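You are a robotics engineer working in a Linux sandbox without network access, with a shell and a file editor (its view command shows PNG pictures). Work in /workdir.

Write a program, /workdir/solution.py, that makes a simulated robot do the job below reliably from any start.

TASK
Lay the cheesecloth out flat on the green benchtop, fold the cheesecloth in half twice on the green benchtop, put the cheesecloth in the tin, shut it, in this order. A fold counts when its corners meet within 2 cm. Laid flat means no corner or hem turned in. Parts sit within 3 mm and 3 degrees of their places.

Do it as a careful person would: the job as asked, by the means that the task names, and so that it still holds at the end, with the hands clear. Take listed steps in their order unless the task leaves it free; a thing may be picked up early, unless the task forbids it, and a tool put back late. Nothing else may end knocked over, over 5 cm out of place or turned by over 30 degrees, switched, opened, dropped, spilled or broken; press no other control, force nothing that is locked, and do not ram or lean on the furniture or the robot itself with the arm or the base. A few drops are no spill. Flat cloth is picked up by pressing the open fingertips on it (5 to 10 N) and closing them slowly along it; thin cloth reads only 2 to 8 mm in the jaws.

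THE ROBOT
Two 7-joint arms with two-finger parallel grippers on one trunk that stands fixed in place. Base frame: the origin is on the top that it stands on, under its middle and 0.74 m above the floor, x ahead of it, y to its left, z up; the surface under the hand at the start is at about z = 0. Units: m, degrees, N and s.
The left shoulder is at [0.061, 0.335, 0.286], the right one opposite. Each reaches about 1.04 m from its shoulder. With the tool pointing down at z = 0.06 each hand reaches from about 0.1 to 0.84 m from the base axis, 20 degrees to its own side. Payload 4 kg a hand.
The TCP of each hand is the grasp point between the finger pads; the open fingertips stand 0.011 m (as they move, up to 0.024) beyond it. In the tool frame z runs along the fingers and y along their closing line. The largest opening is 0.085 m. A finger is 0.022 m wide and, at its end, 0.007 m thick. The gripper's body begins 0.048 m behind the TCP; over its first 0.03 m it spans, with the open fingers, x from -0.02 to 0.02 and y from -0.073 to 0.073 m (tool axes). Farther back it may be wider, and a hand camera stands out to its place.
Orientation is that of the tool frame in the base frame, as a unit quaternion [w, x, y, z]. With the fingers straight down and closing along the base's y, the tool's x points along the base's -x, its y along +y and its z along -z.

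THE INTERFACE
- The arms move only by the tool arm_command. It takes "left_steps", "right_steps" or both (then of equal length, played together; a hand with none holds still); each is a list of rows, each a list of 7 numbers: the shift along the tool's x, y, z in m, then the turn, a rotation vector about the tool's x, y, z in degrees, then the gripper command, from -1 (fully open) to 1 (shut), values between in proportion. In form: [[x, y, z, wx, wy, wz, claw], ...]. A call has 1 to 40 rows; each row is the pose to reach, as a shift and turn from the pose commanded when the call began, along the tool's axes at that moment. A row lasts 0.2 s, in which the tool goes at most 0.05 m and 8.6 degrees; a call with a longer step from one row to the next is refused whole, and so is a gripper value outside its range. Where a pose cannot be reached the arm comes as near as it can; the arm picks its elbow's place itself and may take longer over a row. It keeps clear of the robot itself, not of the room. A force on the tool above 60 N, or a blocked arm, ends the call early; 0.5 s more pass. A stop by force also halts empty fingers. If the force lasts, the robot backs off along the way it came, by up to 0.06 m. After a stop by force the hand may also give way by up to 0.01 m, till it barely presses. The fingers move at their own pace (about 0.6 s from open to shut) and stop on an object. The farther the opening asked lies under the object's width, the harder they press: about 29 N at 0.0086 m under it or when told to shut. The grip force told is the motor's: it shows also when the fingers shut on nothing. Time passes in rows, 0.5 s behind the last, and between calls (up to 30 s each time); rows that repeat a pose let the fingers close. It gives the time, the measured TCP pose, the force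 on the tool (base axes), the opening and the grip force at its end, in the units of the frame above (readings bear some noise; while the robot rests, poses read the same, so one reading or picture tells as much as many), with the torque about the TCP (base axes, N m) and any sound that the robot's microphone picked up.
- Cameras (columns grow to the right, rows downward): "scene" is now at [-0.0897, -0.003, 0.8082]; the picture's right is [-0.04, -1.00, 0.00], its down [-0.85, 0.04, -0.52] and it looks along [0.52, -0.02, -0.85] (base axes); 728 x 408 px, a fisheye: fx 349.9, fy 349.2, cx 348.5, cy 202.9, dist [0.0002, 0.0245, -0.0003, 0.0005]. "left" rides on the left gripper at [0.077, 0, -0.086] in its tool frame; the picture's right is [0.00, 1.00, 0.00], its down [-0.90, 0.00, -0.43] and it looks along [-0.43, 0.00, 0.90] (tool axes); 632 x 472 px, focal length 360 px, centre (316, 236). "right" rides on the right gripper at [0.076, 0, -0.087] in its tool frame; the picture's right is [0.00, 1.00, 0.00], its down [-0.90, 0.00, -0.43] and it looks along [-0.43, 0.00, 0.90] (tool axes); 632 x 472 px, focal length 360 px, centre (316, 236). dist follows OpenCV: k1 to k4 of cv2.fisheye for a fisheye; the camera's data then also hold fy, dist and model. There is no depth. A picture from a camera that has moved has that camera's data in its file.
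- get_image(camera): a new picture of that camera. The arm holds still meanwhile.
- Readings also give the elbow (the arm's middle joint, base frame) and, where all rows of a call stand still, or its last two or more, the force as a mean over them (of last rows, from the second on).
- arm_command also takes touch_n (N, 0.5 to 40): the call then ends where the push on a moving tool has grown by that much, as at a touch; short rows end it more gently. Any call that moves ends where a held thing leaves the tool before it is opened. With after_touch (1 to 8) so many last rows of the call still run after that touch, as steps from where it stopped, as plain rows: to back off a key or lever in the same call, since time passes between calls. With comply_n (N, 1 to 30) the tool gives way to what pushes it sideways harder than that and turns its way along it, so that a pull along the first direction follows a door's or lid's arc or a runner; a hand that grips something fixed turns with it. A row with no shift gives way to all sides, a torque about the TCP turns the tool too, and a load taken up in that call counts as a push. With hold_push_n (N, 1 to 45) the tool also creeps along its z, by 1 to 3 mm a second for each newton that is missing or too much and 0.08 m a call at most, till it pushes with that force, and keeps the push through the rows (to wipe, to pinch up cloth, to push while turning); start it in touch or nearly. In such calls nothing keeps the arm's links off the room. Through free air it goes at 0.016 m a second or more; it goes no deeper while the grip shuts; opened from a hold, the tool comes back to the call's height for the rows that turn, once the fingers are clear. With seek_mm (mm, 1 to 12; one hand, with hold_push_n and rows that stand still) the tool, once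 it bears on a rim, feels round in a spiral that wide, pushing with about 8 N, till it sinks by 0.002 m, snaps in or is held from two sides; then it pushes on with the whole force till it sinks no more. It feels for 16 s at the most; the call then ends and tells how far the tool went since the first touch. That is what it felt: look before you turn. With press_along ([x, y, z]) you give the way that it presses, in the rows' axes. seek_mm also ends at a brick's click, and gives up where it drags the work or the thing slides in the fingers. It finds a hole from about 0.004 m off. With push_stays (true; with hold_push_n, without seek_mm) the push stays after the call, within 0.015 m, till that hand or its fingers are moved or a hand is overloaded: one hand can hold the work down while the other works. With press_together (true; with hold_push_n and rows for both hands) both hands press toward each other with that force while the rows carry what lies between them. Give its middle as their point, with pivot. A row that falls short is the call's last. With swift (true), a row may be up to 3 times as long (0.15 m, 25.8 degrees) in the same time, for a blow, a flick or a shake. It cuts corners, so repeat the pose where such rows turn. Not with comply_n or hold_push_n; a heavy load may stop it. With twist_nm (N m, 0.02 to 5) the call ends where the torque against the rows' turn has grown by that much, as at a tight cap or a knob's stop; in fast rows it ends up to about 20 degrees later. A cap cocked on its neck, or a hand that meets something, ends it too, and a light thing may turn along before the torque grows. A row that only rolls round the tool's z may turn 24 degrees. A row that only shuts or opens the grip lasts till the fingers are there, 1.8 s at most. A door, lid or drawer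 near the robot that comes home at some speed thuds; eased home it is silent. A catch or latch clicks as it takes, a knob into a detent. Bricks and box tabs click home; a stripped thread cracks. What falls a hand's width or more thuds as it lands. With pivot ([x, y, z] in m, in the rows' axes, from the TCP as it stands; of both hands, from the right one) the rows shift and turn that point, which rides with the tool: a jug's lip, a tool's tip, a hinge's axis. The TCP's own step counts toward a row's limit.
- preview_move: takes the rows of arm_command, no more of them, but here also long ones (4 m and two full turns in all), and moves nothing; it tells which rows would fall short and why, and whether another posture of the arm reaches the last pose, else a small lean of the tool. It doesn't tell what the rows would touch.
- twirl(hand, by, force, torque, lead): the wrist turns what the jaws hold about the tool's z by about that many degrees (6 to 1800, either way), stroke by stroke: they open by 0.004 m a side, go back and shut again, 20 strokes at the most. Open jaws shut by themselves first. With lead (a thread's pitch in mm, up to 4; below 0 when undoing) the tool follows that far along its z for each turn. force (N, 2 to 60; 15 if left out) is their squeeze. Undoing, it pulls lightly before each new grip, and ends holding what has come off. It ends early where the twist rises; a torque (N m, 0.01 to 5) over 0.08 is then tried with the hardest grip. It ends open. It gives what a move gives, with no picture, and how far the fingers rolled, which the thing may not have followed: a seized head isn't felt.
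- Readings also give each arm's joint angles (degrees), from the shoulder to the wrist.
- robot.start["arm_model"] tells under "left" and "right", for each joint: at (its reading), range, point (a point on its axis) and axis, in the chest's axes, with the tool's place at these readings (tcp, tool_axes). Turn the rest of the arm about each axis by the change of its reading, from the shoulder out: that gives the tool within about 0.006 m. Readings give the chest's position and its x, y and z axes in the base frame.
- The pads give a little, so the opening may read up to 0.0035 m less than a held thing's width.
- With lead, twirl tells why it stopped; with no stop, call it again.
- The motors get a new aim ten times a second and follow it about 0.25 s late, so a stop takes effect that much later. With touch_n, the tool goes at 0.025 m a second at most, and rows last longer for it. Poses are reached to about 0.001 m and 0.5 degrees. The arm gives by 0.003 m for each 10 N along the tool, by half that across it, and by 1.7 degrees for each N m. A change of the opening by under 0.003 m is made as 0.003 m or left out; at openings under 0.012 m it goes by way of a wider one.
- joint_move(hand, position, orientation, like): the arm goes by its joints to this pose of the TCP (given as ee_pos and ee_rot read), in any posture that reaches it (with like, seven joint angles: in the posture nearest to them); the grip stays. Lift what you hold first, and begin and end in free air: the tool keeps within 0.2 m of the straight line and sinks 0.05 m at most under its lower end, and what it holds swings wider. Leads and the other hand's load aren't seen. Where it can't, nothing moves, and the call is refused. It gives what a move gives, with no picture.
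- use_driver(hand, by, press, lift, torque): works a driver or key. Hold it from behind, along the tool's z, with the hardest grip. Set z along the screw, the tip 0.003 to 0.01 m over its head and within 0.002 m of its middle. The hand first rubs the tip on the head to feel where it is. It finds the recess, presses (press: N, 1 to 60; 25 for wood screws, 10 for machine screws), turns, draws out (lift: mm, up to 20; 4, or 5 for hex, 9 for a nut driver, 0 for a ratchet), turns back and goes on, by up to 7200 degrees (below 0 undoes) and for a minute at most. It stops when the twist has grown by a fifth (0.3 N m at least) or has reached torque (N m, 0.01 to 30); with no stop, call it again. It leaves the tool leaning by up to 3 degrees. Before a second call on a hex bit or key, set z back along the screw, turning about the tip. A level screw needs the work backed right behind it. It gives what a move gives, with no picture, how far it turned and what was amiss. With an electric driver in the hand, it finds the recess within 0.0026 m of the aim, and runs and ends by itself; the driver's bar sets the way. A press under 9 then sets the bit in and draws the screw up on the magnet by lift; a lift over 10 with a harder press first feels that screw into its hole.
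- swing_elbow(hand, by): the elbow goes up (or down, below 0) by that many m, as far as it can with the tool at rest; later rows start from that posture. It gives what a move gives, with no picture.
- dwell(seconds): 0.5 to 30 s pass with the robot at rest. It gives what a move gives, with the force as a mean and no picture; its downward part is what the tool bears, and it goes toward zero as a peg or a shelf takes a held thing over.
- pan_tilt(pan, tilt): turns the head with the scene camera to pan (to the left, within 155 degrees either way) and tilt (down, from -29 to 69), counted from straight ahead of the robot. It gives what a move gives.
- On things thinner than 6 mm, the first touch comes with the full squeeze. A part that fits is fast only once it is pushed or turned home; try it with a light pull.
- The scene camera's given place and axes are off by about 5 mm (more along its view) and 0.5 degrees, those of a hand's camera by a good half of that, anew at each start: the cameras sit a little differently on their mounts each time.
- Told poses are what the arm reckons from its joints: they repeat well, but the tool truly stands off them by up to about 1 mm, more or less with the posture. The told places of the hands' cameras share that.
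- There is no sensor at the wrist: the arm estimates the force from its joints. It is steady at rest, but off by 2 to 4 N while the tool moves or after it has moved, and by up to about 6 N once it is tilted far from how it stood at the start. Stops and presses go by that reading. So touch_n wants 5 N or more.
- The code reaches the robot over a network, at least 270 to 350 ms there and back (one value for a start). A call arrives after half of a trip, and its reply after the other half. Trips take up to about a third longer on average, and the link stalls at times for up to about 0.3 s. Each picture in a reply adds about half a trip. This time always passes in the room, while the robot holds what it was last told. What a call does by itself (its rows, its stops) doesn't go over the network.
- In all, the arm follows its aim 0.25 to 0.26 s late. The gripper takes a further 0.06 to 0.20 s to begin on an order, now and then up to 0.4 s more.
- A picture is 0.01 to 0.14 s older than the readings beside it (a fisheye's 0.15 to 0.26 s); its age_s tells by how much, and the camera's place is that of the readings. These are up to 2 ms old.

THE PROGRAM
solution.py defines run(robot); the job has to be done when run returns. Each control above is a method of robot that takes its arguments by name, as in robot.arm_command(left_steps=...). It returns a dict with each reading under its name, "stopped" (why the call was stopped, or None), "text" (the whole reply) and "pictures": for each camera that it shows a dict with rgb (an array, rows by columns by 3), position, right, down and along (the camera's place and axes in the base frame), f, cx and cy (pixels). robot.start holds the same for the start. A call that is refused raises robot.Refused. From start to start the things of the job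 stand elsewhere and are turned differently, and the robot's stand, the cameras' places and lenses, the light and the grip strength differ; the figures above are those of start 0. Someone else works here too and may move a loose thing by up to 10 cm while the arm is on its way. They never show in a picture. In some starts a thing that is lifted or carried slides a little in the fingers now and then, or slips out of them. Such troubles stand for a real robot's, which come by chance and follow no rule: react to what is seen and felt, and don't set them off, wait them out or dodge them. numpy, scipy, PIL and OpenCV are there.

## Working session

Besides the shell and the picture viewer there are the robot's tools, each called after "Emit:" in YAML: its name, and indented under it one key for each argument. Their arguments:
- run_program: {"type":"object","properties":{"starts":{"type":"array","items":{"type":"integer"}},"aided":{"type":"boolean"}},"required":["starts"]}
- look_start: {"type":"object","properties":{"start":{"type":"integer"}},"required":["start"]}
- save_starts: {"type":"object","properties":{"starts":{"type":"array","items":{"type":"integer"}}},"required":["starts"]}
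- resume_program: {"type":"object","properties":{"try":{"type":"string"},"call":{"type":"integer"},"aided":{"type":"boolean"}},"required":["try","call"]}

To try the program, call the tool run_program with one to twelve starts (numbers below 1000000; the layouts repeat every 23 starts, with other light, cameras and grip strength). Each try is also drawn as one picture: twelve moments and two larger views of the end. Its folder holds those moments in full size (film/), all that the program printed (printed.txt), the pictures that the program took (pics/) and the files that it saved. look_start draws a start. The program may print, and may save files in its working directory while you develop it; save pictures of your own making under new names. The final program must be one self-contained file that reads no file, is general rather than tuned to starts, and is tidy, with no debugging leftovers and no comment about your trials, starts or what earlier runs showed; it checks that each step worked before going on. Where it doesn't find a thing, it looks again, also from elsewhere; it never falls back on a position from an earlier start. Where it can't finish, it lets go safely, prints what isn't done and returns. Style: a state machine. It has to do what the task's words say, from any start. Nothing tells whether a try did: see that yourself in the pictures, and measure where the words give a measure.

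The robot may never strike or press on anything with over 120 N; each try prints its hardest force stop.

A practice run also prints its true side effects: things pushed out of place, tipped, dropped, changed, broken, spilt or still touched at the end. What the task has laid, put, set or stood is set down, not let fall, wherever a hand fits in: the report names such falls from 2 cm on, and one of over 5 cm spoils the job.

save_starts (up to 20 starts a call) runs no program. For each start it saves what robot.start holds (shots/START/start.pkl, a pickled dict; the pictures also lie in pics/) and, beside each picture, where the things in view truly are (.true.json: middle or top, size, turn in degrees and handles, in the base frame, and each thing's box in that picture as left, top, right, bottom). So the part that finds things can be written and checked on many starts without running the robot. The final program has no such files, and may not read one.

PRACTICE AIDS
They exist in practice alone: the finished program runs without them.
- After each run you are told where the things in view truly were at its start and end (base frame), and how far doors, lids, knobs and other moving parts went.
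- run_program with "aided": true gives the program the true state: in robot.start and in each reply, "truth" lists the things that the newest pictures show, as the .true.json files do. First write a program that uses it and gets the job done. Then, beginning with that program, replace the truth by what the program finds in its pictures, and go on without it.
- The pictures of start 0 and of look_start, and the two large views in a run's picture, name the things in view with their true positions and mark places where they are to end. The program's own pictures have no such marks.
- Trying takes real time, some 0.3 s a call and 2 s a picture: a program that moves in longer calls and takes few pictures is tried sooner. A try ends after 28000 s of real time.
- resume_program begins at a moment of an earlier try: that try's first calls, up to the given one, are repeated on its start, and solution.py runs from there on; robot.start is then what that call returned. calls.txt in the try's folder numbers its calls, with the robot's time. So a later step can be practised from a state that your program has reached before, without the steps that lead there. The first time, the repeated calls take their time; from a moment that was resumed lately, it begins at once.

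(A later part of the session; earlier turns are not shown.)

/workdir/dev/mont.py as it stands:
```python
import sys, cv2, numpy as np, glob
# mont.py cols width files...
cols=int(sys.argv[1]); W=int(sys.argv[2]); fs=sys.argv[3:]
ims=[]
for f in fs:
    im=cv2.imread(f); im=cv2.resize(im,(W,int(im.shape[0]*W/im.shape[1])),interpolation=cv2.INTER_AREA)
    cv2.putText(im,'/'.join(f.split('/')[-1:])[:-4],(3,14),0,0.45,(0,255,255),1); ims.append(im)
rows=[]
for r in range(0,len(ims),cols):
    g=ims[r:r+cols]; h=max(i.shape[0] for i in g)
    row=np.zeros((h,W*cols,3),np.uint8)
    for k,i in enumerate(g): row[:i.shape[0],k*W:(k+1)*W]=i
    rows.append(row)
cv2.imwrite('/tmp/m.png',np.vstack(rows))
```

```bash
cd /workdir; ls runs; for d in $(ls -d runs/*/ | tail -4); do tail -5 $d/printed.txt | cut -c1-400; done; python3 dev/mont.py 3 560 $(for d in $(ls -d runs/*/ | tail -4); do ls $d/pics/*scene.png | tail -3; done)
```

```text
003_start0
004_start20
005_start15
005_start19
005_start21
005_start4
      {'top_z': 0.037, 'own_corners': [[0.473, -0.214, 0.001], [0.442, 0.11, 0.001], [0.249, 0.137, 0.017], [0.257, -0.208, 0.004]], 'lies_open': 0.61}
away       t=53.9 real=116 None
     ('l', [0.4199, 0.2998, 0.3008], 160, [0.8, -0.7, -1.3], 0.0399, 16) ('r', [0.4184, -0.3027, 0.2983], -160, [0.2, 0.1, 0.4], 0.0403, -40)
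      {'top_z': 0.037, 'own_corners': [[0.473, -0.214, 0.001], [0.442, 0.11, 0.001], [0.249, 0.137, 0.017], [0.257, -0.208, 0.004]], 'lies_open': 0.61}
{'name': 'cheesecloth', 'centre': [0.338, -0.045, 0.007], 'corners': [[0.473, -0.214, 0.001], [0.442, 0.11, 0.001], [0.226, 0.135, 0.008], [0.218, -0.199, 0.004]], 'top_z': 0.037, 'own_corners': [[0.473, -0.214, 0.001], [0.442, 0.11, 0.001], [0.249, 0.137, 0.017], [0.257, -0.208, 0.004]], 'lies_open': 0.61}
      {'top_z': 0.039, 'own_corners': [[0.438, -0.21, 0.001], [0.507, 0.106, 0.006], [0.248, 0.133, 0.008], [0.262, -0.211, 0.014]], 'lies_open': 0.7}
away       t=64.5 real=129 None
     ('l', [0.4189, 0.301, 0.2994], 160, [-0.3, 0.3, -0.4], 0.0403, -34) ('r', [0.4206, -0.3015, 0.2995], -160, [-1.2, 0.7, -1.5], 0.0396, -42)
      {'top_z': 0.039, 'own_corners': [[0.438, -0.21, 0.001], [0.507, 0.106, 0.006], [0.248, 0.133, 0.008], [0.262, -0.211, 0.014]], 'lies_open': 0.7}
{'name': 'cheesecloth', 'centre': [0.358, -0.048, 0.006], 'corners': [[0.507, 0.106, 0.006], [0.22, 0.131, 0.001], [0.24, -0.211, 0.01], [0.463, -0.224, 0.001]], 'top_z': 0.039, 'own_corners': [[0.438, -0.21, 0.001], [0.507, 0.106, 0.006], [0.248, 0.133, 0.008], [0.262, -0.211, 0.014]], 'lies_open': 0.7}
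      {'top_z': 0.038, 'own_corners': [[0.488, -0.242, 0.003], [0.486, 0.063, 0.002], [0.34, 0.113, 0.001], [0.222, -0.175, 0.015]], 'lies_open': 0.61}
away       t=56.5 real=117 None
     ('l', [0.4188, 0.2995, 0.3009], -70, [-0.4, -0.7, 0.0], 0.0403, 176) ('r', [0.4199, -0.3002, 0.2996], -64, [-0.7, 0.5, -1.1], 0.0403, 74)
      {'top_z': 0.038, 'own_corners': [[0.488, -0.242, 0.003], [0.486, 0.063, 0.002], [0.34, 0.113, 0.001], [0.222, -0.175, 0.015]], 'lies_open': 0.61}
{'name': 'cheesecloth', 'centre': [0.351, -0.062, 0.006], 'corners': [[0.486, 0.063, 0.002], [0.267, 0.075, 0.014], [0.229, -0.221, 0.006], [0.488, -0.242, 0.003]], 'top_z': 0.038, 'own_corners': [[0.488, -0.242, 0.003], [0.486, 0.063, 0.002], [0.34, 0.113, 0.001], [0.222, -0.175, 0.015]], 'lies_open': 0.61}
      {'top_z': 0.029, 'own_corners': [[0.429, -0.193, 0.001], [0.491, 0.134, 0.002], [0.248, 0.151, 0.003], [0.254, -0.189, 0.006]], 'lies_open': 0.7}
away       t=53.8 real=108 None
     ('l', [0.4189, 0.2995, 0.3017], 160, [-0.8, -0.4, 0.4], 0.04, 21) ('r', [0.4188, -0.3015, 0.3], -160, [-0.2, 2.4, -0.8], 0.04, -40)
      {'top_z': 0.029, 'own_corners': [[0.429, -0.193, 0.001], [0.491, 0.134, 0.002], [0.248, 0.151, 0.003], [0.254, -0.189, 0.006]], 'lies_open': 0.7}
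{'name': 'cheesecloth', 'centre': [0.34, -0.027, 0.004], 'corners': [[0.491, 0.134, 0.002], [0.234, 0.152, 0.016], [0.218, -0.196, 0.008], [0.452, -0.204, 0.01]], 'top_z': 0.029, 'own_corners': [[0.429, -0.193, 0.001], [0.491, 0.134, 0.002], [0.248, 0.151, 0.003], [0.254, -0.189, 0.006]], 'lies_open': 0.7}
```

View /tmp/m.png

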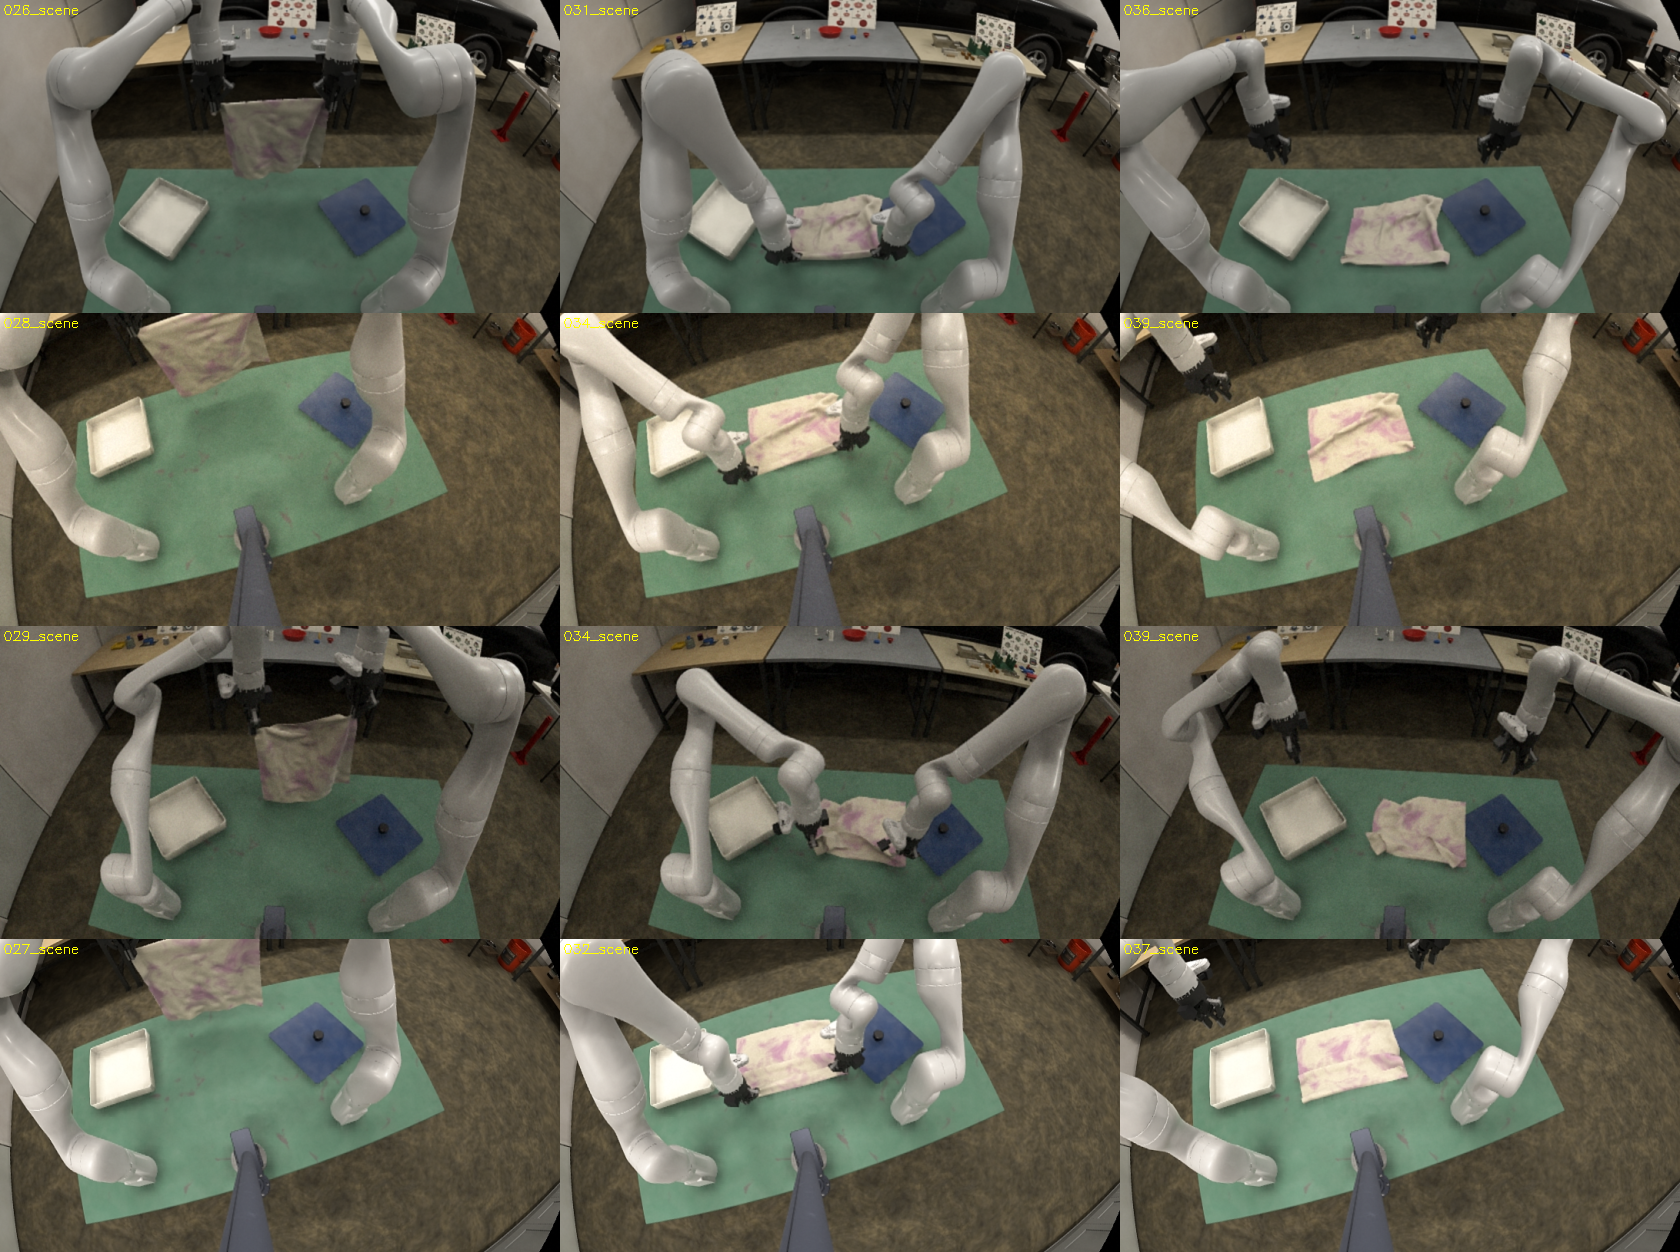

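```bash
cd /workdir/dev && cat > ylib.py <<'EOF'
import time, pickle, json, os
from dataclasses import dataclass, replace
import numpy as np, cv2
from scipy.spatial.transform import Rotation as Rot
H = ('left', 'right')
SH = {'left': np.array([0.06, 0.33]), 'right': np.array([0.06, -0.33])}
TIP = 0.024
def unit(v): v = np.asarray(v, float); return v / (np.linalg.norm(v) + 1e-12)
def heading(v): return float(np.degrees(np.arctan2(v[1], v[0])))
def direction(a): return np.array([np.cos(np.radians(a)), np.sin(np.radians(a))])
def claw(w): return float(np.clip(1 - 2 * w / 0.085, -1, 1))
@dataclass
class Pose:
    xy: np.ndarray
    z: float
    yaw: float
    gap: float
    lean: tuple = (0., 0.)
    def axes(s):
        return (Rot.from_rotvec([-s.lean[1], s.lean[0], 0], degrees=True) * Rot.from_euler('z', s.yaw, degrees=True)).as_matrix() @ np.diag([-1., 1, -1])
    def tcp(s): return np.array([*s.xy, s.z]) - TIP * s.axes()[:, 2]
    def but(s, **k): return replace(s, **k)
    def mix(s, o, t):
        f = lambda a, b: np.asarray(a, float) * (1 - t) + np.asarray(b, float) * t
        return Pose(f(s.xy, o.xy), float(f(s.z, o.z)), float(f(s.yaw, o.yaw)), float(f(s.gap, o.gap)), f(s.lean, o.lean))
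def easy_yaw(h, xy, yaw, period=180):
    mid = heading(np.asarray(xy) - SH[h]) - 180
    return yaw + period * round((mid - yaw) / period)
def claim(name):
    for i in range(1000):
        try: os.mkdir('/tmp/claim_%s_%d' % (name, i)); return i
        except FileExistsError: pass
class X:
    def __init__(s, robot):
        s.r = robot; s.last = robot.start; s.t0 = time.time(); s.f = open('log.txt', 'w'); s.at = {}
        for h in H:
            R = s.R(h); p = s.pos(h) + TIP * R[:, 2]
            yaw = heading([R[1, 1], -R[0, 1]])
            q7 = s.last[h + '_joint angles'][6] * (1 if h == 'right' else -1)
            yaw += 360 * round((q7 + heading(p[:2] - SH[h]) - 180 - yaw) / 360)
            o = s.last[h + '_opening']
            s.at[h] = Pose(p[:2], p[2], yaw, 0. if o < 0.012 else min(o, 0.085))
    def pos(s, h): return np.array(s.last[h + '_ee_pos'])
    def R(s, h):
        q = s.last[h + '_ee_rot']; return Rot.from_quat([q[1], q[2], q[3], q[0]]).as_matrix()
    def say(s, *a): print(*a, file=s.f, flush=True)
    def log(s, tag):
        l = s.last
        s.say('%-8s t=%.1f' % (tag, l['t']), l['stopped'] or '', *[(h[0], np.round(s.pos(h) + TIP * s.R(h)[:, 2], 3).tolist(), l[h + '_force'], l[h + '_opening'], round(l[h + '_joint angles'][6])) for h in H])
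    def play(s, paths, tag='', **kw):
        n = max(len(p) for p in paths.values())
        for i0 in range(0, n, 40):
            a = {}
            for h, p in paths.items():
                p = (p + [p[-1]] * (n - len(p)))[i0:i0 + 40]
                P, R = s.pos(h), s.R(h)
                if kw.get('hold_push_n') and kw.get('still', True):
                    a[h + '_steps'] = [[0.] * 6 + [claw(q.gap)] for q in p]
                else:
                    a[h + '_steps'] = [[*map(float, R.T @ (q.tcp() - P)), *map(float, Rot.from_matrix(R.T @ q.axes()).as_rotvec(degrees=True)), claw(q.gap)] for q in p]
                s.at[h] = p[-1]
            s.last = s.r.arm_command(**a, **{k: v for k, v in kw.items() if k != 'still'})
            if s.last['stopped']: break
        for h in paths:
            p = s.pos(h) + TIP * s.R(h)[:, 2]
            if np.linalg.norm(p - [*s.at[h].xy, s.at[h].z]) > 0.008 and not kw.get('hold_push_n'): s.say('  SHORT', h, tag, p.round(3), s.at[h], s.last['text'][:0])
            if np.linalg.norm(p - [*s.at[h].xy, s.at[h].z]) > 0.004 or kw.get('hold_push_n'): s.at[h] = s.at[h].but(xy=p[:2], z=p[2])
        if tag: s.log(tag)
        return s.last
    def go(s, *legs, tag='', **kw):
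        """legs: dicts hand->Pose, optional step / rows"""
        hs = [h for h in H if any(h in l for l in legs)]
        cur = dict(s.at); paths = {h: [] for h in hs}
        for l in legs:
            n = l.get('rows', 1)
            for h in hs:
                if h in l:
                    a, b = cur[h], l[h]
                    n = max(n, np.linalg.norm(a.tcp() - b.tcp()) / l.get('step', 0.04), (abs(a.yaw - b.yaw) + np.linalg.norm(np.subtract(a.lean, b.lean))) / 7.5)
            n = int(np.ceil(n))
            for h in hs:
                b = l.get(h, cur[h]); paths[h] += [cur[h].mix(b, k / n) for k in range(1, n + 1)]; cur[h] = b
        return s.play(paths, tag, **kw)
    def all(s, hs=H, **k): return {h: s.at[h].but(**k) for h in hs}
    def pic(s, cam):
        s.lastpic = s.r.get_image(camera=cam); return s.lastpic['pictures'][cam]
    def truth(s, name, r=None):
        return [a for a in (r or s.last)['truth'] if a['name'] == name][0]
    def corners(s, r=None): return np.array(s.truth('cheesecloth', r)['own_corners'])
def pinch(x, g, push=7, zs=0.07, n=4):
    x.go({h: p.but(z=max(zs, 0.0)) for h, p in g.items()}, {**{h: p.but(z=0.004) for h, p in g.items()}, 'step': 0.02})
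    x.play({h: [x.at[h]] * 4 for h in g}, 'press', hold_push_n=push)
    x.play({h: [x.at[h].but(gap=g[h].gap * (1 - k / n)) for k in range(1, n + 1)] + [x.at[h].but(gap=0.)] for h in g}, 'pinch', hold_push_n=push)
def stretch(x, start, limit=0.36):
    mid = (x.at['left'].xy + x.at['right'].xy) / 2; v = unit(x.at['left'].xy - x.at['right'].xy)
    d = start
    while True:
        x.go({'left': x.at['left'].but(xy=mid + v * d / 2), 'right': x.at['right'].but(xy=mid - v * d / 2)})
        T = (np.array(x.last['right_force'][:2]) - x.last['left_force'][:2]) @ v / 2
        x.say('   stretch %.3f T %.1f' % (d, T))
        if T > 3 or d > limit: return d - T / 600
        d += 0.012
def lay(x, d, y0, xe=0.575):
    def both(X, Z, **k): return {'left': x.at['left'].but(xy=np.array([X, y0 + d / 2]), z=Z), 'right': x.at['right'].but(xy=np.array([X, y0 - d / 2]), z=Z), **k}
    x.go(both(xe - 0.40, 0.37), both(xe - 0.40, 0.37, rows=2), both(xe - 0.34, 0.31, step=0.025), both(xe - 0.21, 0.14, step=0.025), both(xe - 0.09, 0.04, step=0.025), both(xe - 0.02, 0.01, step=0.02), both(xe, 0.005, step=0.01), tag='lay')
def rough_flatten(x):
    y0 = (x.truth('tin')['centre'][1] + x.truth('blue tin lid')['centre'][1]) / 2
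    def g(h, k, r=None):
        c = x.corners(r); m = np.array(x.truth('cheesecloth', r)['centre'])
        p = c[k, :2] + 0.015 * unit(m[:2] - c[k, :2]); return Pose(p, 0.1, easy_yaw(h, p, 180. if h == 'left' else 200.), 0.04)
    x.go({'left': Pose(np.array([0.4, 0.28]), 0.2, -200, 0.04), 'right': g('right', 3).but(z=0.15)})
    pinch(x, {'right': g('right', 3)})
    x.go({'right': x.at['right'].but(xy=np.array([0.45, y0 - 0.16]), z=0.05)})
    x.pic('scene')
    pinch(x, {'left': g('left', 2, x.lastpic)})
    x.go({'left': x.at['left'].but(xy=np.array([0.45, y0 + 0.08]), z=0.08)}, {'left': x.at['left'].but(xy=np.array([0.3, y0 + 0.12]), z=0.39), 'right': x.at['right'].but(xy=np.array([0.3, y0 - 0.12]), z=0.39)}, tag='up')
    d = stretch(x, 0.26)
    lay(x, d, y0)
    x.go({**x.all(gap=0.03), 'rows': 2}, {h: x.at[h].but(xy=x.at[h].xy + [0.03, 0], gap=0.03) for h in H}, {h: x.at[h].but(xy=x.at[h].xy + [0.03, 0], gap=0.03, z=0.08) for h in H})
    return y0
def survey(x, y0):
    x.go({'right': Pose(np.array([0.45, y0]), 0.40, -180, 0.085), 'left': Pose(np.array([0.4, 0.4]), 0.25, -180, 0.04)})
    x.pic('right'); return x.corners(x.lastpic)
EOF
cat > e4.py <<'EOF'
VAR = [(90, .03, .011, .010), (90, .02, .011, .006), (45, .04, .010, .010), (45, .03, .006, .006), (135, .03, .014, .014), (135, .02, .009, .009),
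       (0, .03, .010, .011), (90, .03, .011, .02), (45, .02, .004, .004), (135, .04, .02, .02), (90, .02, .005, .003), (0, .02, .006, .008)]
def run(robot):
    x = X(robot); k = claim('e4') % 12; th, w0, a, b = VAR[k]; x.say('VAR', k, VAR[k])
    y0 = rough_flatten(x)
    for it in range(4):
        c = survey(x, y0)
        sides = np.linalg.norm(c - np.roll(c, 1, 0), axis=1)
        x.say('RES', it, x.truth('cheesecloth', x.lastpic)['lies_open'], x.truth('cheesecloth', x.lastpic)['top_z'], sides.round(3), c.tolist())
        if it == 3: break
        near = sorted(np.argsort(c[:, 0])[:2], key=lambda i: -c[i, 1]); g = {}
        for h, i, j in zip(H, near, near[::-1]):
            e1 = unit(c[j, :2] - c[i, :2]); e2 = np.array([-e1[1], e1[0]]); e2 = e2 * np.sign(e2[0])
            p = c[i, :2] + a * e1 + b * e2
            cl = np.cos(np.radians(th)) * e1 + np.sin(np.radians(th)) * e2
            yaw = easy_yaw(h, p + [0.15, 0], heading(cl) + 90)
            g[h] = Pose(p, 0.1, yaw, w0)
        x.go({h: g[h].but(z=0.15) for h in H})
        pinch(x, g)
        x.go({**{h: x.at[h].but(z=0.04, xy=x.at[h].xy + [0.02, 0]) for h in H}, 'step': 0.015}, tag='lift'); x.say('   c', x.corners().tolist())
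        if it == 1: x.pic('right')
        d = np.linalg.norm(g['left'].xy - g['right'].xy) - 0.02
        x.go({h: x.at[h].but(xy=np.array([0.4, y0 + s * d / 2]), z=0.37) for h, s in zip(H, (1, -1))}, tag='up')
        d = stretch(x, d)
        lay(x, d, y0); x.say('   c', x.corners().tolist())
        if it == 1: x.pic('right')
        x.go({**x.all(gap=0.025), 'rows': 3}, tag='open'); x.say('   c', x.corners().tolist())
        out = {h: x.at[h].xy + 0.04 * (unit([1, s]) if th in (45, 135) else np.array([1, 0])) for h, s in zip(H, (1, -1))}
        x.go({**{h: x.at[h].but(xy=out[h]) for h in H}, 'step': 0.01}, {h: x.at[h].but(xy=out[h], z=0.08) for h in H})
EOF
rm -rf /tmp/claim_*; cat ylib.py e4.py > ../solution.py
```

```text
(no output)
```

Emit:
run_program:
  starts: [19,42,65,88,111,134,157,180,203,226,249,272]
  aided: true

```text
start 19: the program crashed; ended at 88 s after 38 calls; force stops 0; side effects: none; picture: runs/006_start19/film.png
truly, at the start (base frame, m): cheesecloth middle [0.406, -0.018, 0.02], its own corners [[0.323, -0.079, 0.001], [0.369, 0.035, 0.001], [0.383, 0.098, 0.041], [0.464, -0.122, 0.002]], 27% lying open; green benchtop top [0.28, -0.05, 0.0], turned -90.0 degrees; cloth tin top [0.471, 0.386, 0.004], turned -83.0 degrees; tin middle [0.471, 0.386, 0.023], turned -83.0 degrees; blue tin lid middle [0.35, -0.439, 0.022], turned -59.0 degrees
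truly, at the end (base frame, m): cheesecloth middle [0.426, 0.157, 0.009], its own corners [[0.294, 0.116, 0.001], [0.593, 0.162, 0.012], [0.349, 0.115, 0.013], [0.451, 0.157, 0.001]], 34% lying open; green benchtop top [0.28, -0.05, 0.0], turned -90.0 degrees; cloth tin top [0.471, 0.386, 0.004], turned -83.0 degrees; tin middle [0.471, 0.386, 0.023], turned -83.0 degrees; blue tin lid middle [0.35, -0.439, 0.022], turned -59.0 degrees
Traceback (most recent call last):
  File "solution.py", line 142, in run
    pinch(x, g)
    ~~~~~^^^^^^
  File "solution.py", line 91, in pinch
    x.go({h: p.but(z=max(zs, 0.0)) for h, p in g.items()}, {**{h: p.but(z=0.004) for h, p in g.items()}, 'step': 0.02})
    ~~~~^^^^^^^^^^^^^^^^^^^^^^^^^^^^^^^^^^^^^^^^^^^^^^^^^^^^^^^^^^^^^^^^^^^^^^^^^^^^^^^^^^^^^^^^^^^^^^^^^^^^^^^^^^^^^^^
  File "solution.py", line 83, in go
    return s.play(paths, tag, **kw)
           ~~~~~~^^^^^^^^^^^^^^^^^^
  File "solution.py", line 62, in play
    s.last = s.r.arm_command(**a, **{k: v for k, v in kw.items() if k != 'still'})
             ~~~~~~~~~~~~~~~^^^^^^^^^^^^^^^^^^^^^^^^^^^^^^^^^^^^^^^^^^^^^^^^^^^^^^
Refused: row 1 steps farther than a row can; nothing moved

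start 42: the program ran to its end; ended at 176 s after 68 calls; force stops 0; side effects: none; picture: runs/006_start42/film.png
truly, at the start (base frame, m): cheesecloth middle [0.406, -0.018, 0.02], its own corners [[0.323, -0.079, 0.001], [0.369, 0.035, 0.001], [0.383, 0.098, 0.041], [0.464, -0.122, 0.002]], 27% lying open; green benchtop top [0.28, -0.05, 0.0], turned -90.0 degrees; cloth tin top [0.471, 0.386, 0.004], turned -83.0 degrees; tin middle [0.471, 0.386, 0.023], turned -83.0 degrees; blue tin lid middle [0.35, -0.439, 0.022], turned -59.0 degrees
truly, at the end (base frame, m): cheesecloth middle [0.47, -0.039, 0.001], its own corners [[0.33, -0.247, 0.001], [0.27, 0.106, 0.001], [0.616, 0.16, 0.001], [0.631, -0.176, -0.027]], 95% lying open; green benchtop top [0.28, -0.05, 0.0], turned -90.0 degrees; cloth tin top [0.471, 0.386, 0.004], turned -83.0 degrees; tin middle [0.471, 0.386, 0.023], turned -83.0 degrees; blue tin lid middle [0.35, -0.439, 0.022], turned -59.0 degrees

start 65: the program ran to its end; ended at 169 s after 70 calls; force stops 0; side effects: none; picture: runs/006_start65/film.png
truly, at the start (base frame, m): cheesecloth middle [0.406, -0.018, 0.02], its own corners [[0.323, -0.078, 0.001], [0.369, 0.036, 0.001], [0.383, 0.098, 0.041], [0.464, -0.122, 0.002]], 27% lying open; green benchtop top [0.28, -0.05, 0.0], turned -90.0 degrees; cloth tin top [0.471, 0.386, 0.004], turned -83.0 degrees; tin middle [0.471, 0.386, 0.023], turned -83.0 degrees; blue tin lid middle [0.35, -0.439, 0.022], turned -59.0 degrees
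truly, at the end (base frame, m): cheesecloth middle [0.435, -0.03, 0.001], its own corners [[0.276, -0.224, 0.001], [0.244, 0.125, 0.001], [0.594, 0.16, 0.001], [0.616, -0.188, 0.001]], 99% lying open; green benchtop top [0.28, -0.05, 0.0], turned -90.0 degrees; cloth tin top [0.471, 0.386, 0.004], turned -83.0 degrees; tin middle [0.471, 0.386, 0.023], turned -83.0 degrees; blue tin lid middle [0.35, -0.439, 0.022], turned -59.0 degrees

start 88: the program crashed; ended at 127 s after 67 calls; force stops 0; side effects: none; picture: runs/006_start88/film.png
truly, at the start (base frame, m): cheesecloth middle [0.406, -0.018, 0.02], its own corners [[0.323, -0.079, 0.001], [0.369, 0.035, 0.001], [0.383, 0.098, 0.041], [0.464, -0.122, 0.002]], 27% lying open; green benchtop top [0.28, -0.05, 0.0], turned -90.0 degrees; cloth tin top [0.471, 0.386, 0.004], turned -83.0 degrees; tin middle [0.471, 0.386, 0.023], turned -83.0 degrees; blue tin lid middle [0.35, -0.439, 0.022], turned -59.0 degrees
truly, at the end (base frame, m): cheesecloth middle [0.412, 0.17, 0.007], its own corners [[0.31, 0.174, 0.001], [0.319, 0.215, 0.019], [0.661, 0.21, 0.015], [0.354, 0.141, 0.001]], 43% lying open; green benchtop top [0.28, -0.05, 0.0], turned -90.0 degrees; cloth tin top [0.471, 0.386, 0.004], turned -83.0 degrees; tin middle [0.471, 0.386, 0.023], turned -83.0 degrees; blue tin lid middle [0.35, -0.439, 0.022], turned -59.0 degrees
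Traceback (most recent call last):
  File "solution.py", line 142, in run
    pinch(x, g)
    ~~~~~^^^^^^
  File "solution.py", line 91, in pinch
    x.go({h: p.but(z=max(zs, 0.0)) for h, p in g.items()}, {**{h: p.but(z=0.004) for h, p in g.items()}, 'step': 0.02})
    ~~~~^^^^^^^^^^^^^^^^^^^^^^^^^^^^^^^^^^^^^^^^^^^^^^^^^^^^^^^^^^^^^^^^^^^^^^^^^^^^^^^^^^^^^^^^^^^^^^^^^^^^^^^^^^^^^^^
  File "solution.py", line 83, in go
    return s.play(paths, tag, **kw)
           ~~~~~~^^^^^^^^^^^^^^^^^^
  File "solution.py", line 62, in play
    s.last = s.r.arm_command(**a, **{k: v for k, v in kw.items() if k != 'still'})
             ~~~~~~~~~~~~~~~^^^^^^^^^^^^^^^^^^^^^^^^^^^^^^^^^^^^^^^^^^^^^^^^^^^^^^
Refused: row 1 steps farther than a row can; nothing moved

start 111: the program crashed; ended at 93 s after 38 calls; force stops 0; side effects: none; picture: runs/006_start111/film.png
truly, at the start (base frame, m): cheesecloth middle [0.406, -0.018, 0.02], its own corners [[0.323, -0.079, 0.001], [0.369, 0.035, 0.001], [0.383, 0.098, 0.041], [0.464, -0.122, 0.002]], 27% lying open; green benchtop top [0.28, -0.05, 0.0], turned -90.0 degrees; cloth tin top [0.471, 0.386, 0.004], turned -83.0 degrees; tin middle [0.471, 0.386, 0.023], turned -83.0 degrees; blue tin lid middle [0.35, -0.439, 0.022], turned -59.0 degrees
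truly, at the end (base frame, m): cheesecloth middle [0.383, -0.168, 0.011], its own corners [[0.617, -0.203, 0.009], [0.271, -0.211, 0.017], [0.415, -0.096, 0.017], [0.275, -0.236, 0.023]], 31% lying open; green benchtop top [0.28, -0.05, 0.0], turned -90.0 degrees; cloth tin top [0.471, 0.386, 0.004], turned -83.0 degrees; tin middle [0.471, 0.386, 0.023], turned -83.0 degrees; blue tin lid middle [0.35, -0.439, 0.022], turned -59.0 degrees
Traceback (most recent call last):
  File "solution.py", line 142, in run
    pinch(x, g)
    ~~~~~^^^^^^
  File "solution.py", line 91, in pinch
    x.go({h: p.but(z=max(zs, 0.0)) for h, p in g.items()}, {**{h: p.but(z=0.004) for h, p in g.items()}, 'step': 0.02})
    ~~~~^^^^^^^^^^^^^^^^^^^^^^^^^^^^^^^^^^^^^^^^^^^^^^^^^^^^^^^^^^^^^^^^^^^^^^^^^^^^^^^^^^^^^^^^^^^^^^^^^^^^^^^^^^^^^^^
  File "solution.py", line 83, in go
    return s.play(paths, tag, **kw)
           ~~~~~~^^^^^^^^^^^^^^^^^^
  File "solution.py", line 62, in play
    s.last = s.r.arm_command(**a, **{k: v for k, v in kw.items() if k != 'still'})
             ~~~~~~~~~~~~~~~^^^^^^^^^^^^^^^^^^^^^^^^^^^^^^^^^^^^^^^^^^^^^^^^^^^^^^
Refused: row 1 steps farther than a row can; nothing moved

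start 134: the program ran to its end; ended at 190 s after 93 calls; force stops 0; side effects: none; picture: runs/006_start134/film.png
truly, at the start (base frame, m): cheesecloth middle [0.406, -0.018, 0.02], its own corners [[0.323, -0.079, 0.001], [0.369, 0.035, 0.001], [0.383, 0.098, 0.041], [0.464, -0.122, 0.002]], 27% lying open; green benchtop top [0.28, -0.05, 0.0], turned -90.0 degrees; cloth tin top [0.471, 0.386, 0.004], turned -83.0 degrees; tin middle [0.471, 0.386, 0.023], turned -83.0 degrees; blue tin lid middle [0.35, -0.439, 0.022], turned -59.0 degrees
truly, at the end (base frame, m): cheesecloth middle [0.44, -0.192, 0.012], its own corners [[0.338, -0.152, 0.01], [0.487, -0.158, 0.001], [0.384, -0.204, 0.004], [0.651, -0.218, 0.006]], 29% lying open; green benchtop top [0.28, -0.05, 0.0], turned -90.0 degrees; cloth tin top [0.471, 0.386, 0.004], turned -83.0 degrees; tin middle [0.471, 0.386, 0.023], turned -83.0 degrees; blue tin lid middle [0.35, -0.439, 0.022], turned -59.0 degrees

start 157: the program ran to its end; ended at 170 s after 73 calls; force stops 0; side effects: none; picture: runs/006_start157/film.png
truly, at the start (base frame, m): cheesecloth middle [0.406, -0.018, 0.02], its own corners [[0.323, -0.079, 0.001], [0.369, 0.035, 0.001], [0.383, 0.098, 0.041], [0.464, -0.122, 0.002]], 27% lying open; green benchtop top [0.28, -0.05, 0.0], turned -90.0 degrees; cloth tin top [0.471, 0.386, 0.004], turned -83.0 degrees; tin middle [0.471, 0.386, 0.023], turned -83.0 degrees; blue tin lid middle [0.35, -0.439, 0.022], turned -59.0 degrees
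truly, at the end (base frame, m): cheesecloth middle [0.422, -0.03, 0.001], its own corners [[0.25, -0.215, 0.001], [0.241, 0.137, 0.001], [0.594, 0.152, 0.005], [0.6, -0.198, 0.001]], 100% lying open; green benchtop top [0.28, -0.05, 0.0], turned -90.0 degrees; cloth tin top [0.471, 0.386, 0.004], turned -83.0 degrees; tin middle [0.471, 0.386, 0.023], turned -83.0 degrees; blue tin lid middle [0.35, -0.439, 0.022], turned -59.0 degrees

start 180: the program ran to its end; ended at 205 s after 102 calls; force stops 0; side effects: none; picture: runs/006_start180/film.png
truly, at the start (base frame, m): cheesecloth middle [0.406, -0.018, 0.02], its own corners [[0.323, -0.078, 0.001], [0.369, 0.036, 0.001], [0.383, 0.098, 0.041], [0.464, -0.122, 0.002]], 27% lying open; green benchtop top [0.28, -0.05, 0.0], turned -90.0 degrees; cloth tin top [0.471, 0.386, 0.004], turned -83.0 degrees; tin middle [0.471, 0.386, 0.023], turned -83.0 degrees; blue tin lid middle [0.35, -0.439, 0.022], turned -59.0 degrees
truly, at the end (base frame, m): cheesecloth middle [0.389, 0.133, 0.012], its own corners [[0.335, 0.168, 0.026], [0.396, 0.112, 0.004], [0.267, 0.106, 0.008], [0.586, 0.159, 0.015]], 33% lying open; green benchtop top [0.28, -0.05, 0.0], turned -90.0 degrees; cloth tin top [0.471, 0.386, 0.004], turned -83.0 degrees; tin middle [0.471, 0.386, 0.023], turned -83.0 degrees; blue tin lid middle [0.35, -0.439, 0.022], turned -59.0 degrees

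start 203: the program crashed; ended at 105 s after 40 calls; force stops 0; side effects: none; picture: runs/006_start203/film.png
truly, at the start (base frame, m): cheesecloth middle [0.406, -0.018, 0.02], its own corners [[0.323, -0.078, 0.001], [0.369, 0.036, 0.001], [0.383, 0.098, 0.041], [0.464, -0.122, 0.002]], 27% lying open; green benchtop top [0.28, -0.05, 0.0], turned -90.0 degrees; cloth tin top [0.471, 0.386, 0.004], turned -83.0 degrees; tin middle [0.471, 0.386, 0.023], turned -83.0 degrees; blue tin lid middle [0.35, -0.439, 0.022], turned -59.0 degrees
truly, at the end (base frame, m): cheesecloth middle [0.4, -0.191, 0.01], its own corners [[0.59, -0.243, 0.034], [0.286, -0.162, 0.018], [0.42, -0.125, 0.001], [0.313, -0.186, 0.036]], 29% lying open; green benchtop top [0.28, -0.05, 0.0], turned -90.0 degrees; cloth tin top [0.471, 0.386, 0.004], turned -83.0 degrees; tin middle [0.471, 0.386, 0.023], turned -83.0 degrees; blue tin lid middle [0.35, -0.439, 0.022], turned -59.0 degrees
Traceback (most recent call last):
  File "solution.py", line 142, in run
    pinch(x, g)
    ~~~~~^^^^^^
  File "solution.py", line 91, in pinch
    x.go({h: p.but(z=max(zs, 0.0)) for h, p in g.items()}, {**{h: p.but(z=0.004) for h, p in g.items()}, 'step': 0.02})
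    ~~~~^^^^^^^^^^^^^^^^^^^^^^^^^^^^^^^^^^^^^^^^^^^^^^^^^^^^^^^^^^^^^^^^^^^^^^^^^^^^^^^^^^^^^^^^^^^^^^^^^^^^^^^^^^^^^^^
  File "solution.py", line 83, in go
    return s.play(paths, tag, **kw)
           ~~~~~~^^^^^^^^^^^^^^^^^^
  File "solution.py", line 62, in play
    s.last = s.r.arm_command(**a, **{k: v for k, v in kw.items() if k != 'still'})
             ~~~~~~~~~~~~~~~^^^^^^^^^^^^^^^^^^^^^^^^^^^^^^^^^^^^^^^^^^^^^^^^^^^^^^
Refused: row 1 steps farther than a row can; nothing moved

start 226: the program crashed; ended at 113 s after 42 calls; force stops 0; side effects: none; picture: runs/006_start226/film.png
truly, at the start (base frame, m): cheesecloth middle [0.406, -0.018, 0.02], its own corners [[0.323, -0.078, 0.001], [0.369, 0.036, 0.001], [0.383, 0.098, 0.041], [0.464, -0.122, 0.002]], 27% lying open; green benchtop top [0.28, -0.05, 0.0], turned -90.0 degrees; cloth tin top [0.471, 0.386, 0.004], turned -83.0 degrees; tin middle [0.471, 0.386, 0.023], turned -83.0 degrees; blue tin lid middle [0.35, -0.439, 0.022], turned -59.0 degrees
truly, at the end (base frame, m): cheesecloth middle [0.413, -0.18, 0.012], its own corners [[0.604, -0.252, 0.004], [0.338, -0.217, 0.014], [0.421, -0.115, 0.001], [0.332, -0.219, 0.04]], 31% lying open; green benchtop top [0.28, -0.05, 0.0], turned -90.0 degrees; cloth tin top [0.471, 0.386, 0.004], turned -83.0 degrees; tin middle [0.471, 0.386, 0.023], turned -83.0 degrees; blue tin lid middle [0.35, -0.439, 0.022], turned -59.0 degrees
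Traceback (most recent call last):
  File "solution.py", line 142, in run
    pinch(x, g)
    ~~~~~^^^^^^
  File "solution.py", line 91, in pinch
    x.go({h: p.but(z=max(zs, 0.0)) for h, p in g.items()}, {**{h: p.but(z=0.004) for h, p in g.items()}, 'step': 0.02})
    ~~~~^^^^^^^^^^^^^^^^^^^^^^^^^^^^^^^^^^^^^^^^^^^^^^^^^^^^^^^^^^^^^^^^^^^^^^^^^^^^^^^^^^^^^^^^^^^^^^^^^^^^^^^^^^^^^^^
  File "solution.py", line 83, in go
    return s.play(paths, tag, **kw)
           ~~~~~~^^^^^^^^^^^^^^^^^^
  File "solution.py", line 62, in play
    s.last = s.r.arm_command(**a, **{k: v for k, v in kw.items() if k != 'still'})
             ~~~~~~~~~~~~~~~^^^^^^^^^^^^^^^^^^^^^^^^^^^^^^^^^^^^^^^^^^^^^^^^^^^^^^
Refused: row 1 steps farther than a row can; nothing moved

start 249: the program ran to its end; ended at 174 s after 66 calls; force stops 0; side effects: none; picture: runs/006_start249/film.png
truly, at the start (base frame, m): cheesecloth middle [0.406, -0.018, 0.02], its own corners [[0.323, -0.078, 0.001], [0.369, 0.036, 0.001], [0.383, 0.098, 0.041], [0.464, -0.122, 0.002]], 27% lying open; green benchtop top [0.28, -0.05, 0.0], turned -90.0 degrees; cloth tin top [0.471, 0.386, 0.004], turned -83.0 degrees; tin middle [0.471, 0.386, 0.023], turned -83.0 degrees; blue tin lid middle [0.35, -0.439, 0.022], turned -59.0 degrees
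truly, at the end (base frame, m): cheesecloth middle [0.389, 0.158, 0.008], its own corners [[0.255, 0.154, 0.009], [0.525, 0.173, 0.004], [0.432, 0.156, 0.001], [0.341, 0.138, 0.001]], 42% lying open; green benchtop top [0.28, -0.05, 0.0], turned -90.0 degrees; cloth tin top [0.471, 0.386, 0.004], turned -83.0 degrees; tin middle [0.471, 0.386, 0.023], turned -83.0 degrees; blue tin lid middle [0.35, -0.439, 0.022], turned -59.0 degrees

start 272: the program crashed; ended at 138 s after 54 calls; force stops 1, the hardest at 75 N; side effects: none; picture: runs/006_start272/film.png
truly, at the start (base frame, m): cheesecloth middle [0.406, -0.018, 0.02], its own corners [[0.323, -0.078, 0.001], [0.369, 0.036, 0.001], [0.383, 0.098, 0.041], [0.464, -0.122, 0.002]], 27% lying open; green benchtop top [0.28, -0.05, 0.0], turned -90.0 degrees; cloth tin top [0.471, 0.386, 0.004], turned -83.0 degrees; tin middle [0.471, 0.386, 0.023], turned -83.0 degrees; blue tin lid middle [0.35, -0.439, 0.022], turned -59.0 degrees
truly, at the end (base frame, m): cheesecloth middle [0.368, 0.125, 0.018], its own corners [[0.361, 0.116, 0.001], [0.265, 0.261, 0.001], [0.306, 0.167, 0.001], [0.408, 0.136, 0.006]], 26% lying open; green benchtop top [0.28, -0.05, 0.0], turned -90.0 degrees; cloth tin top [0.471, 0.386, 0.004], turned -83.0 degrees; tin middle [0.471, 0.386, 0.023], turned -83.0 degrees; blue tin lid middle [0.35, -0.439, 0.022], turned -59.0 degrees
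Traceback (most recent call last):
  File "solution.py", line 142, in run
    pinch(x, g)
    ~~~~~^^^^^^
  File "solution.py", line 91, in pinch
    x.go({h: p.but(z=max(zs, 0.0)) for h, p in g.items()}, {**{h: p.but(z=0.004) for h, p in g.items()}, 'step': 0.02})
    ~~~~^^^^^^^^^^^^^^^^^^^^^^^^^^^^^^^^^^^^^^^^^^^^^^^^^^^^^^^^^^^^^^^^^^^^^^^^^^^^^^^^^^^^^^^^^^^^^^^^^^^^^^^^^^^^^^^
  File "solution.py", line 83, in go
    return s.play(paths, tag, **kw)
           ~~~~~~^^^^^^^^^^^^^^^^^^
  File "solution.py", line 62, in play
    s.last = s.r.arm_command(**a, **{k: v for k, v in kw.items() if k != 'still'})
             ~~~~~~~~~~~~~~~^^^^^^^^^^^^^^^^^^^^^^^^^^^^^^^^^^^^^^^^^^^^^^^^^^^^^^
Refused: row 1 steps farther than a row can; nothing moved
```

```bash
cd /workdir; for d in runs/006*; do echo $d; grep -E '^(VAR|RES)' $d/log.txt | cut -c1-50; grep -c SHORT $d/log.txt; done | paste -sd' ' | sed 's/runs/\nruns/g'
```

```text
runs/006_start111 VAR 5 (135, 0.02, 0.009, 0.009) RES 0 0.95 0.022 [0.329 0.354 0.348 0.341] [[0.305 RES 1 0.31 0.048 [0.344 0.346 0.184 0.198] [[0.617 2 
runs/006_start134 VAR 0 (90, 0.03, 0.011, 0.01) RES 0 0.96 0.019 [0.326 0.354 0.344 0.347] [[0.292 RES 1 0.97 0.015 [0.335 0.348 0.346 0.35 ] [[0.596 RES 2 0.29 0.031 [0.316 0.155 0.113 0.256] [[0.292 RES 3 0.29 0.033 [0.32  0.149 0.113 0.267] [[0.338 19 
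runs/006_start157 VAR 1 (90, 0.02, 0.011, 0.006) RES 0 0.98 0.021 [0.344 0.349 0.342 0.343] [[0.267 RES 1 0.98 0.01 [0.35  0.349 0.354 0.349] [[0.262, RES 2 0.99 0.01 [0.35  0.351 0.352 0.349] [[0.258, RES 3 1.0 0.01 [0.35  0.352 0.353 0.35 ] [[0.25, - 0 
runs/006_start180 VAR 3 (45, 0.03, 0.006, 0.006) RES 0 0.98 0.014 [0.342 0.348 0.345 0.343] [[0.27, RES 1 0.42 0.052 [0.142 0.314 0.311 0.202] [[0.272 RES 2 0.44 0.029 [0.317 0.189 0.252 0.323] [[0.593 RES 3 0.33 0.038 [0.251 0.086 0.129 0.323] [[0.335 0 
runs/006_start19 VAR 6 (0, 0.03, 0.01, 0.011) RES 0 0.97 0.015 [0.333 0.353 0.351 0.344] [[0.29, RES 1 0.34 0.033 [0.162 0.303 0.248 0.111] [[0.294 4 
runs/006_start203 VAR 4 (135, 0.03, 0.014, 0.014) RES 0 0.98 0.013 [0.344 0.349 0.35  0.348] [[0.258 RES 1 0.29 0.04 [0.283 0.315 0.14  0.128] [[0.59,  2 
runs/006_start226 VAR 9 (135, 0.04, 0.02, 0.02) RES 0 0.97 0.013 [0.344 0.336 0.333 0.346] [[0.263 RES 1 0.31 0.06 [0.276 0.268 0.132 0.142] [[0.604, 2 
runs/006_start249 VAR 2 (45, 0.04, 0.01, 0.01) RES 0 0.98 0.018 [0.34  0.348 0.347 0.343] [[0.27, RES 1 0.9 0.016 [0.289 0.334 0.279 0.351] [[0.564, RES 2 0.77 0.015 [0.206 0.349 0.219 0.341] [[0.365 RES 3 0.42 0.036 [0.088 0.271 0.095 0.093] [[0.255 0 
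runs/006_start272 VAR 7 (90, 0.03, 0.011, 0.02) RES 0 0.97 0.019 [0.331 0.354 0.352 0.34 ] [[0.288 RES 1 0.97 0.015 [0.341 0.349 0.351 0.35 ] [[0.278 RES 2 0.26 0.061 [0.051 0.174 0.103 0.107] [[0.361 4 
runs/006_start42 VAR 11 (0, 0.02, 0.006, 0.008) RES 0 0.94 0.024 [0.307 0.352 0.351 0.344] [[0.329 RES 1 0.95 0.011 [0.31  0.357 0.35  0.337] [[0.331 RES 2 0.95 0.011 [0.311 0.358 0.351 0.337] [[0.33, RES 3 0.95 0.011 [0.311 0.358 0.35  0.337] [[0.33, 2 
runs/006_start65 VAR 10 (90, 0.02, 0.005, 0.003) RES 0 0.96 0.017 [0.32  0.352 0.348 0.343] [[0.288 RES 1 0.98 0.014 [0.337 0.35  0.352 0.347] [[0.28, RES 2 0.99 0.012 [0.342 0.35  0.352 0.349] [[0.276 RES 3 0.99 0.012 [0.342 0.35  0.352 0.349] [[0.276 2 
runs/006_start88 VAR 8 (45, 0.02, 0.004, 0.004) RES 0 0.42 0.037 [0.036 0.052 0.327 0.301] [[0.307 RES 1 0.43 0.027 [0.055 0.046 0.342 0.315] [[0.31, 21
```

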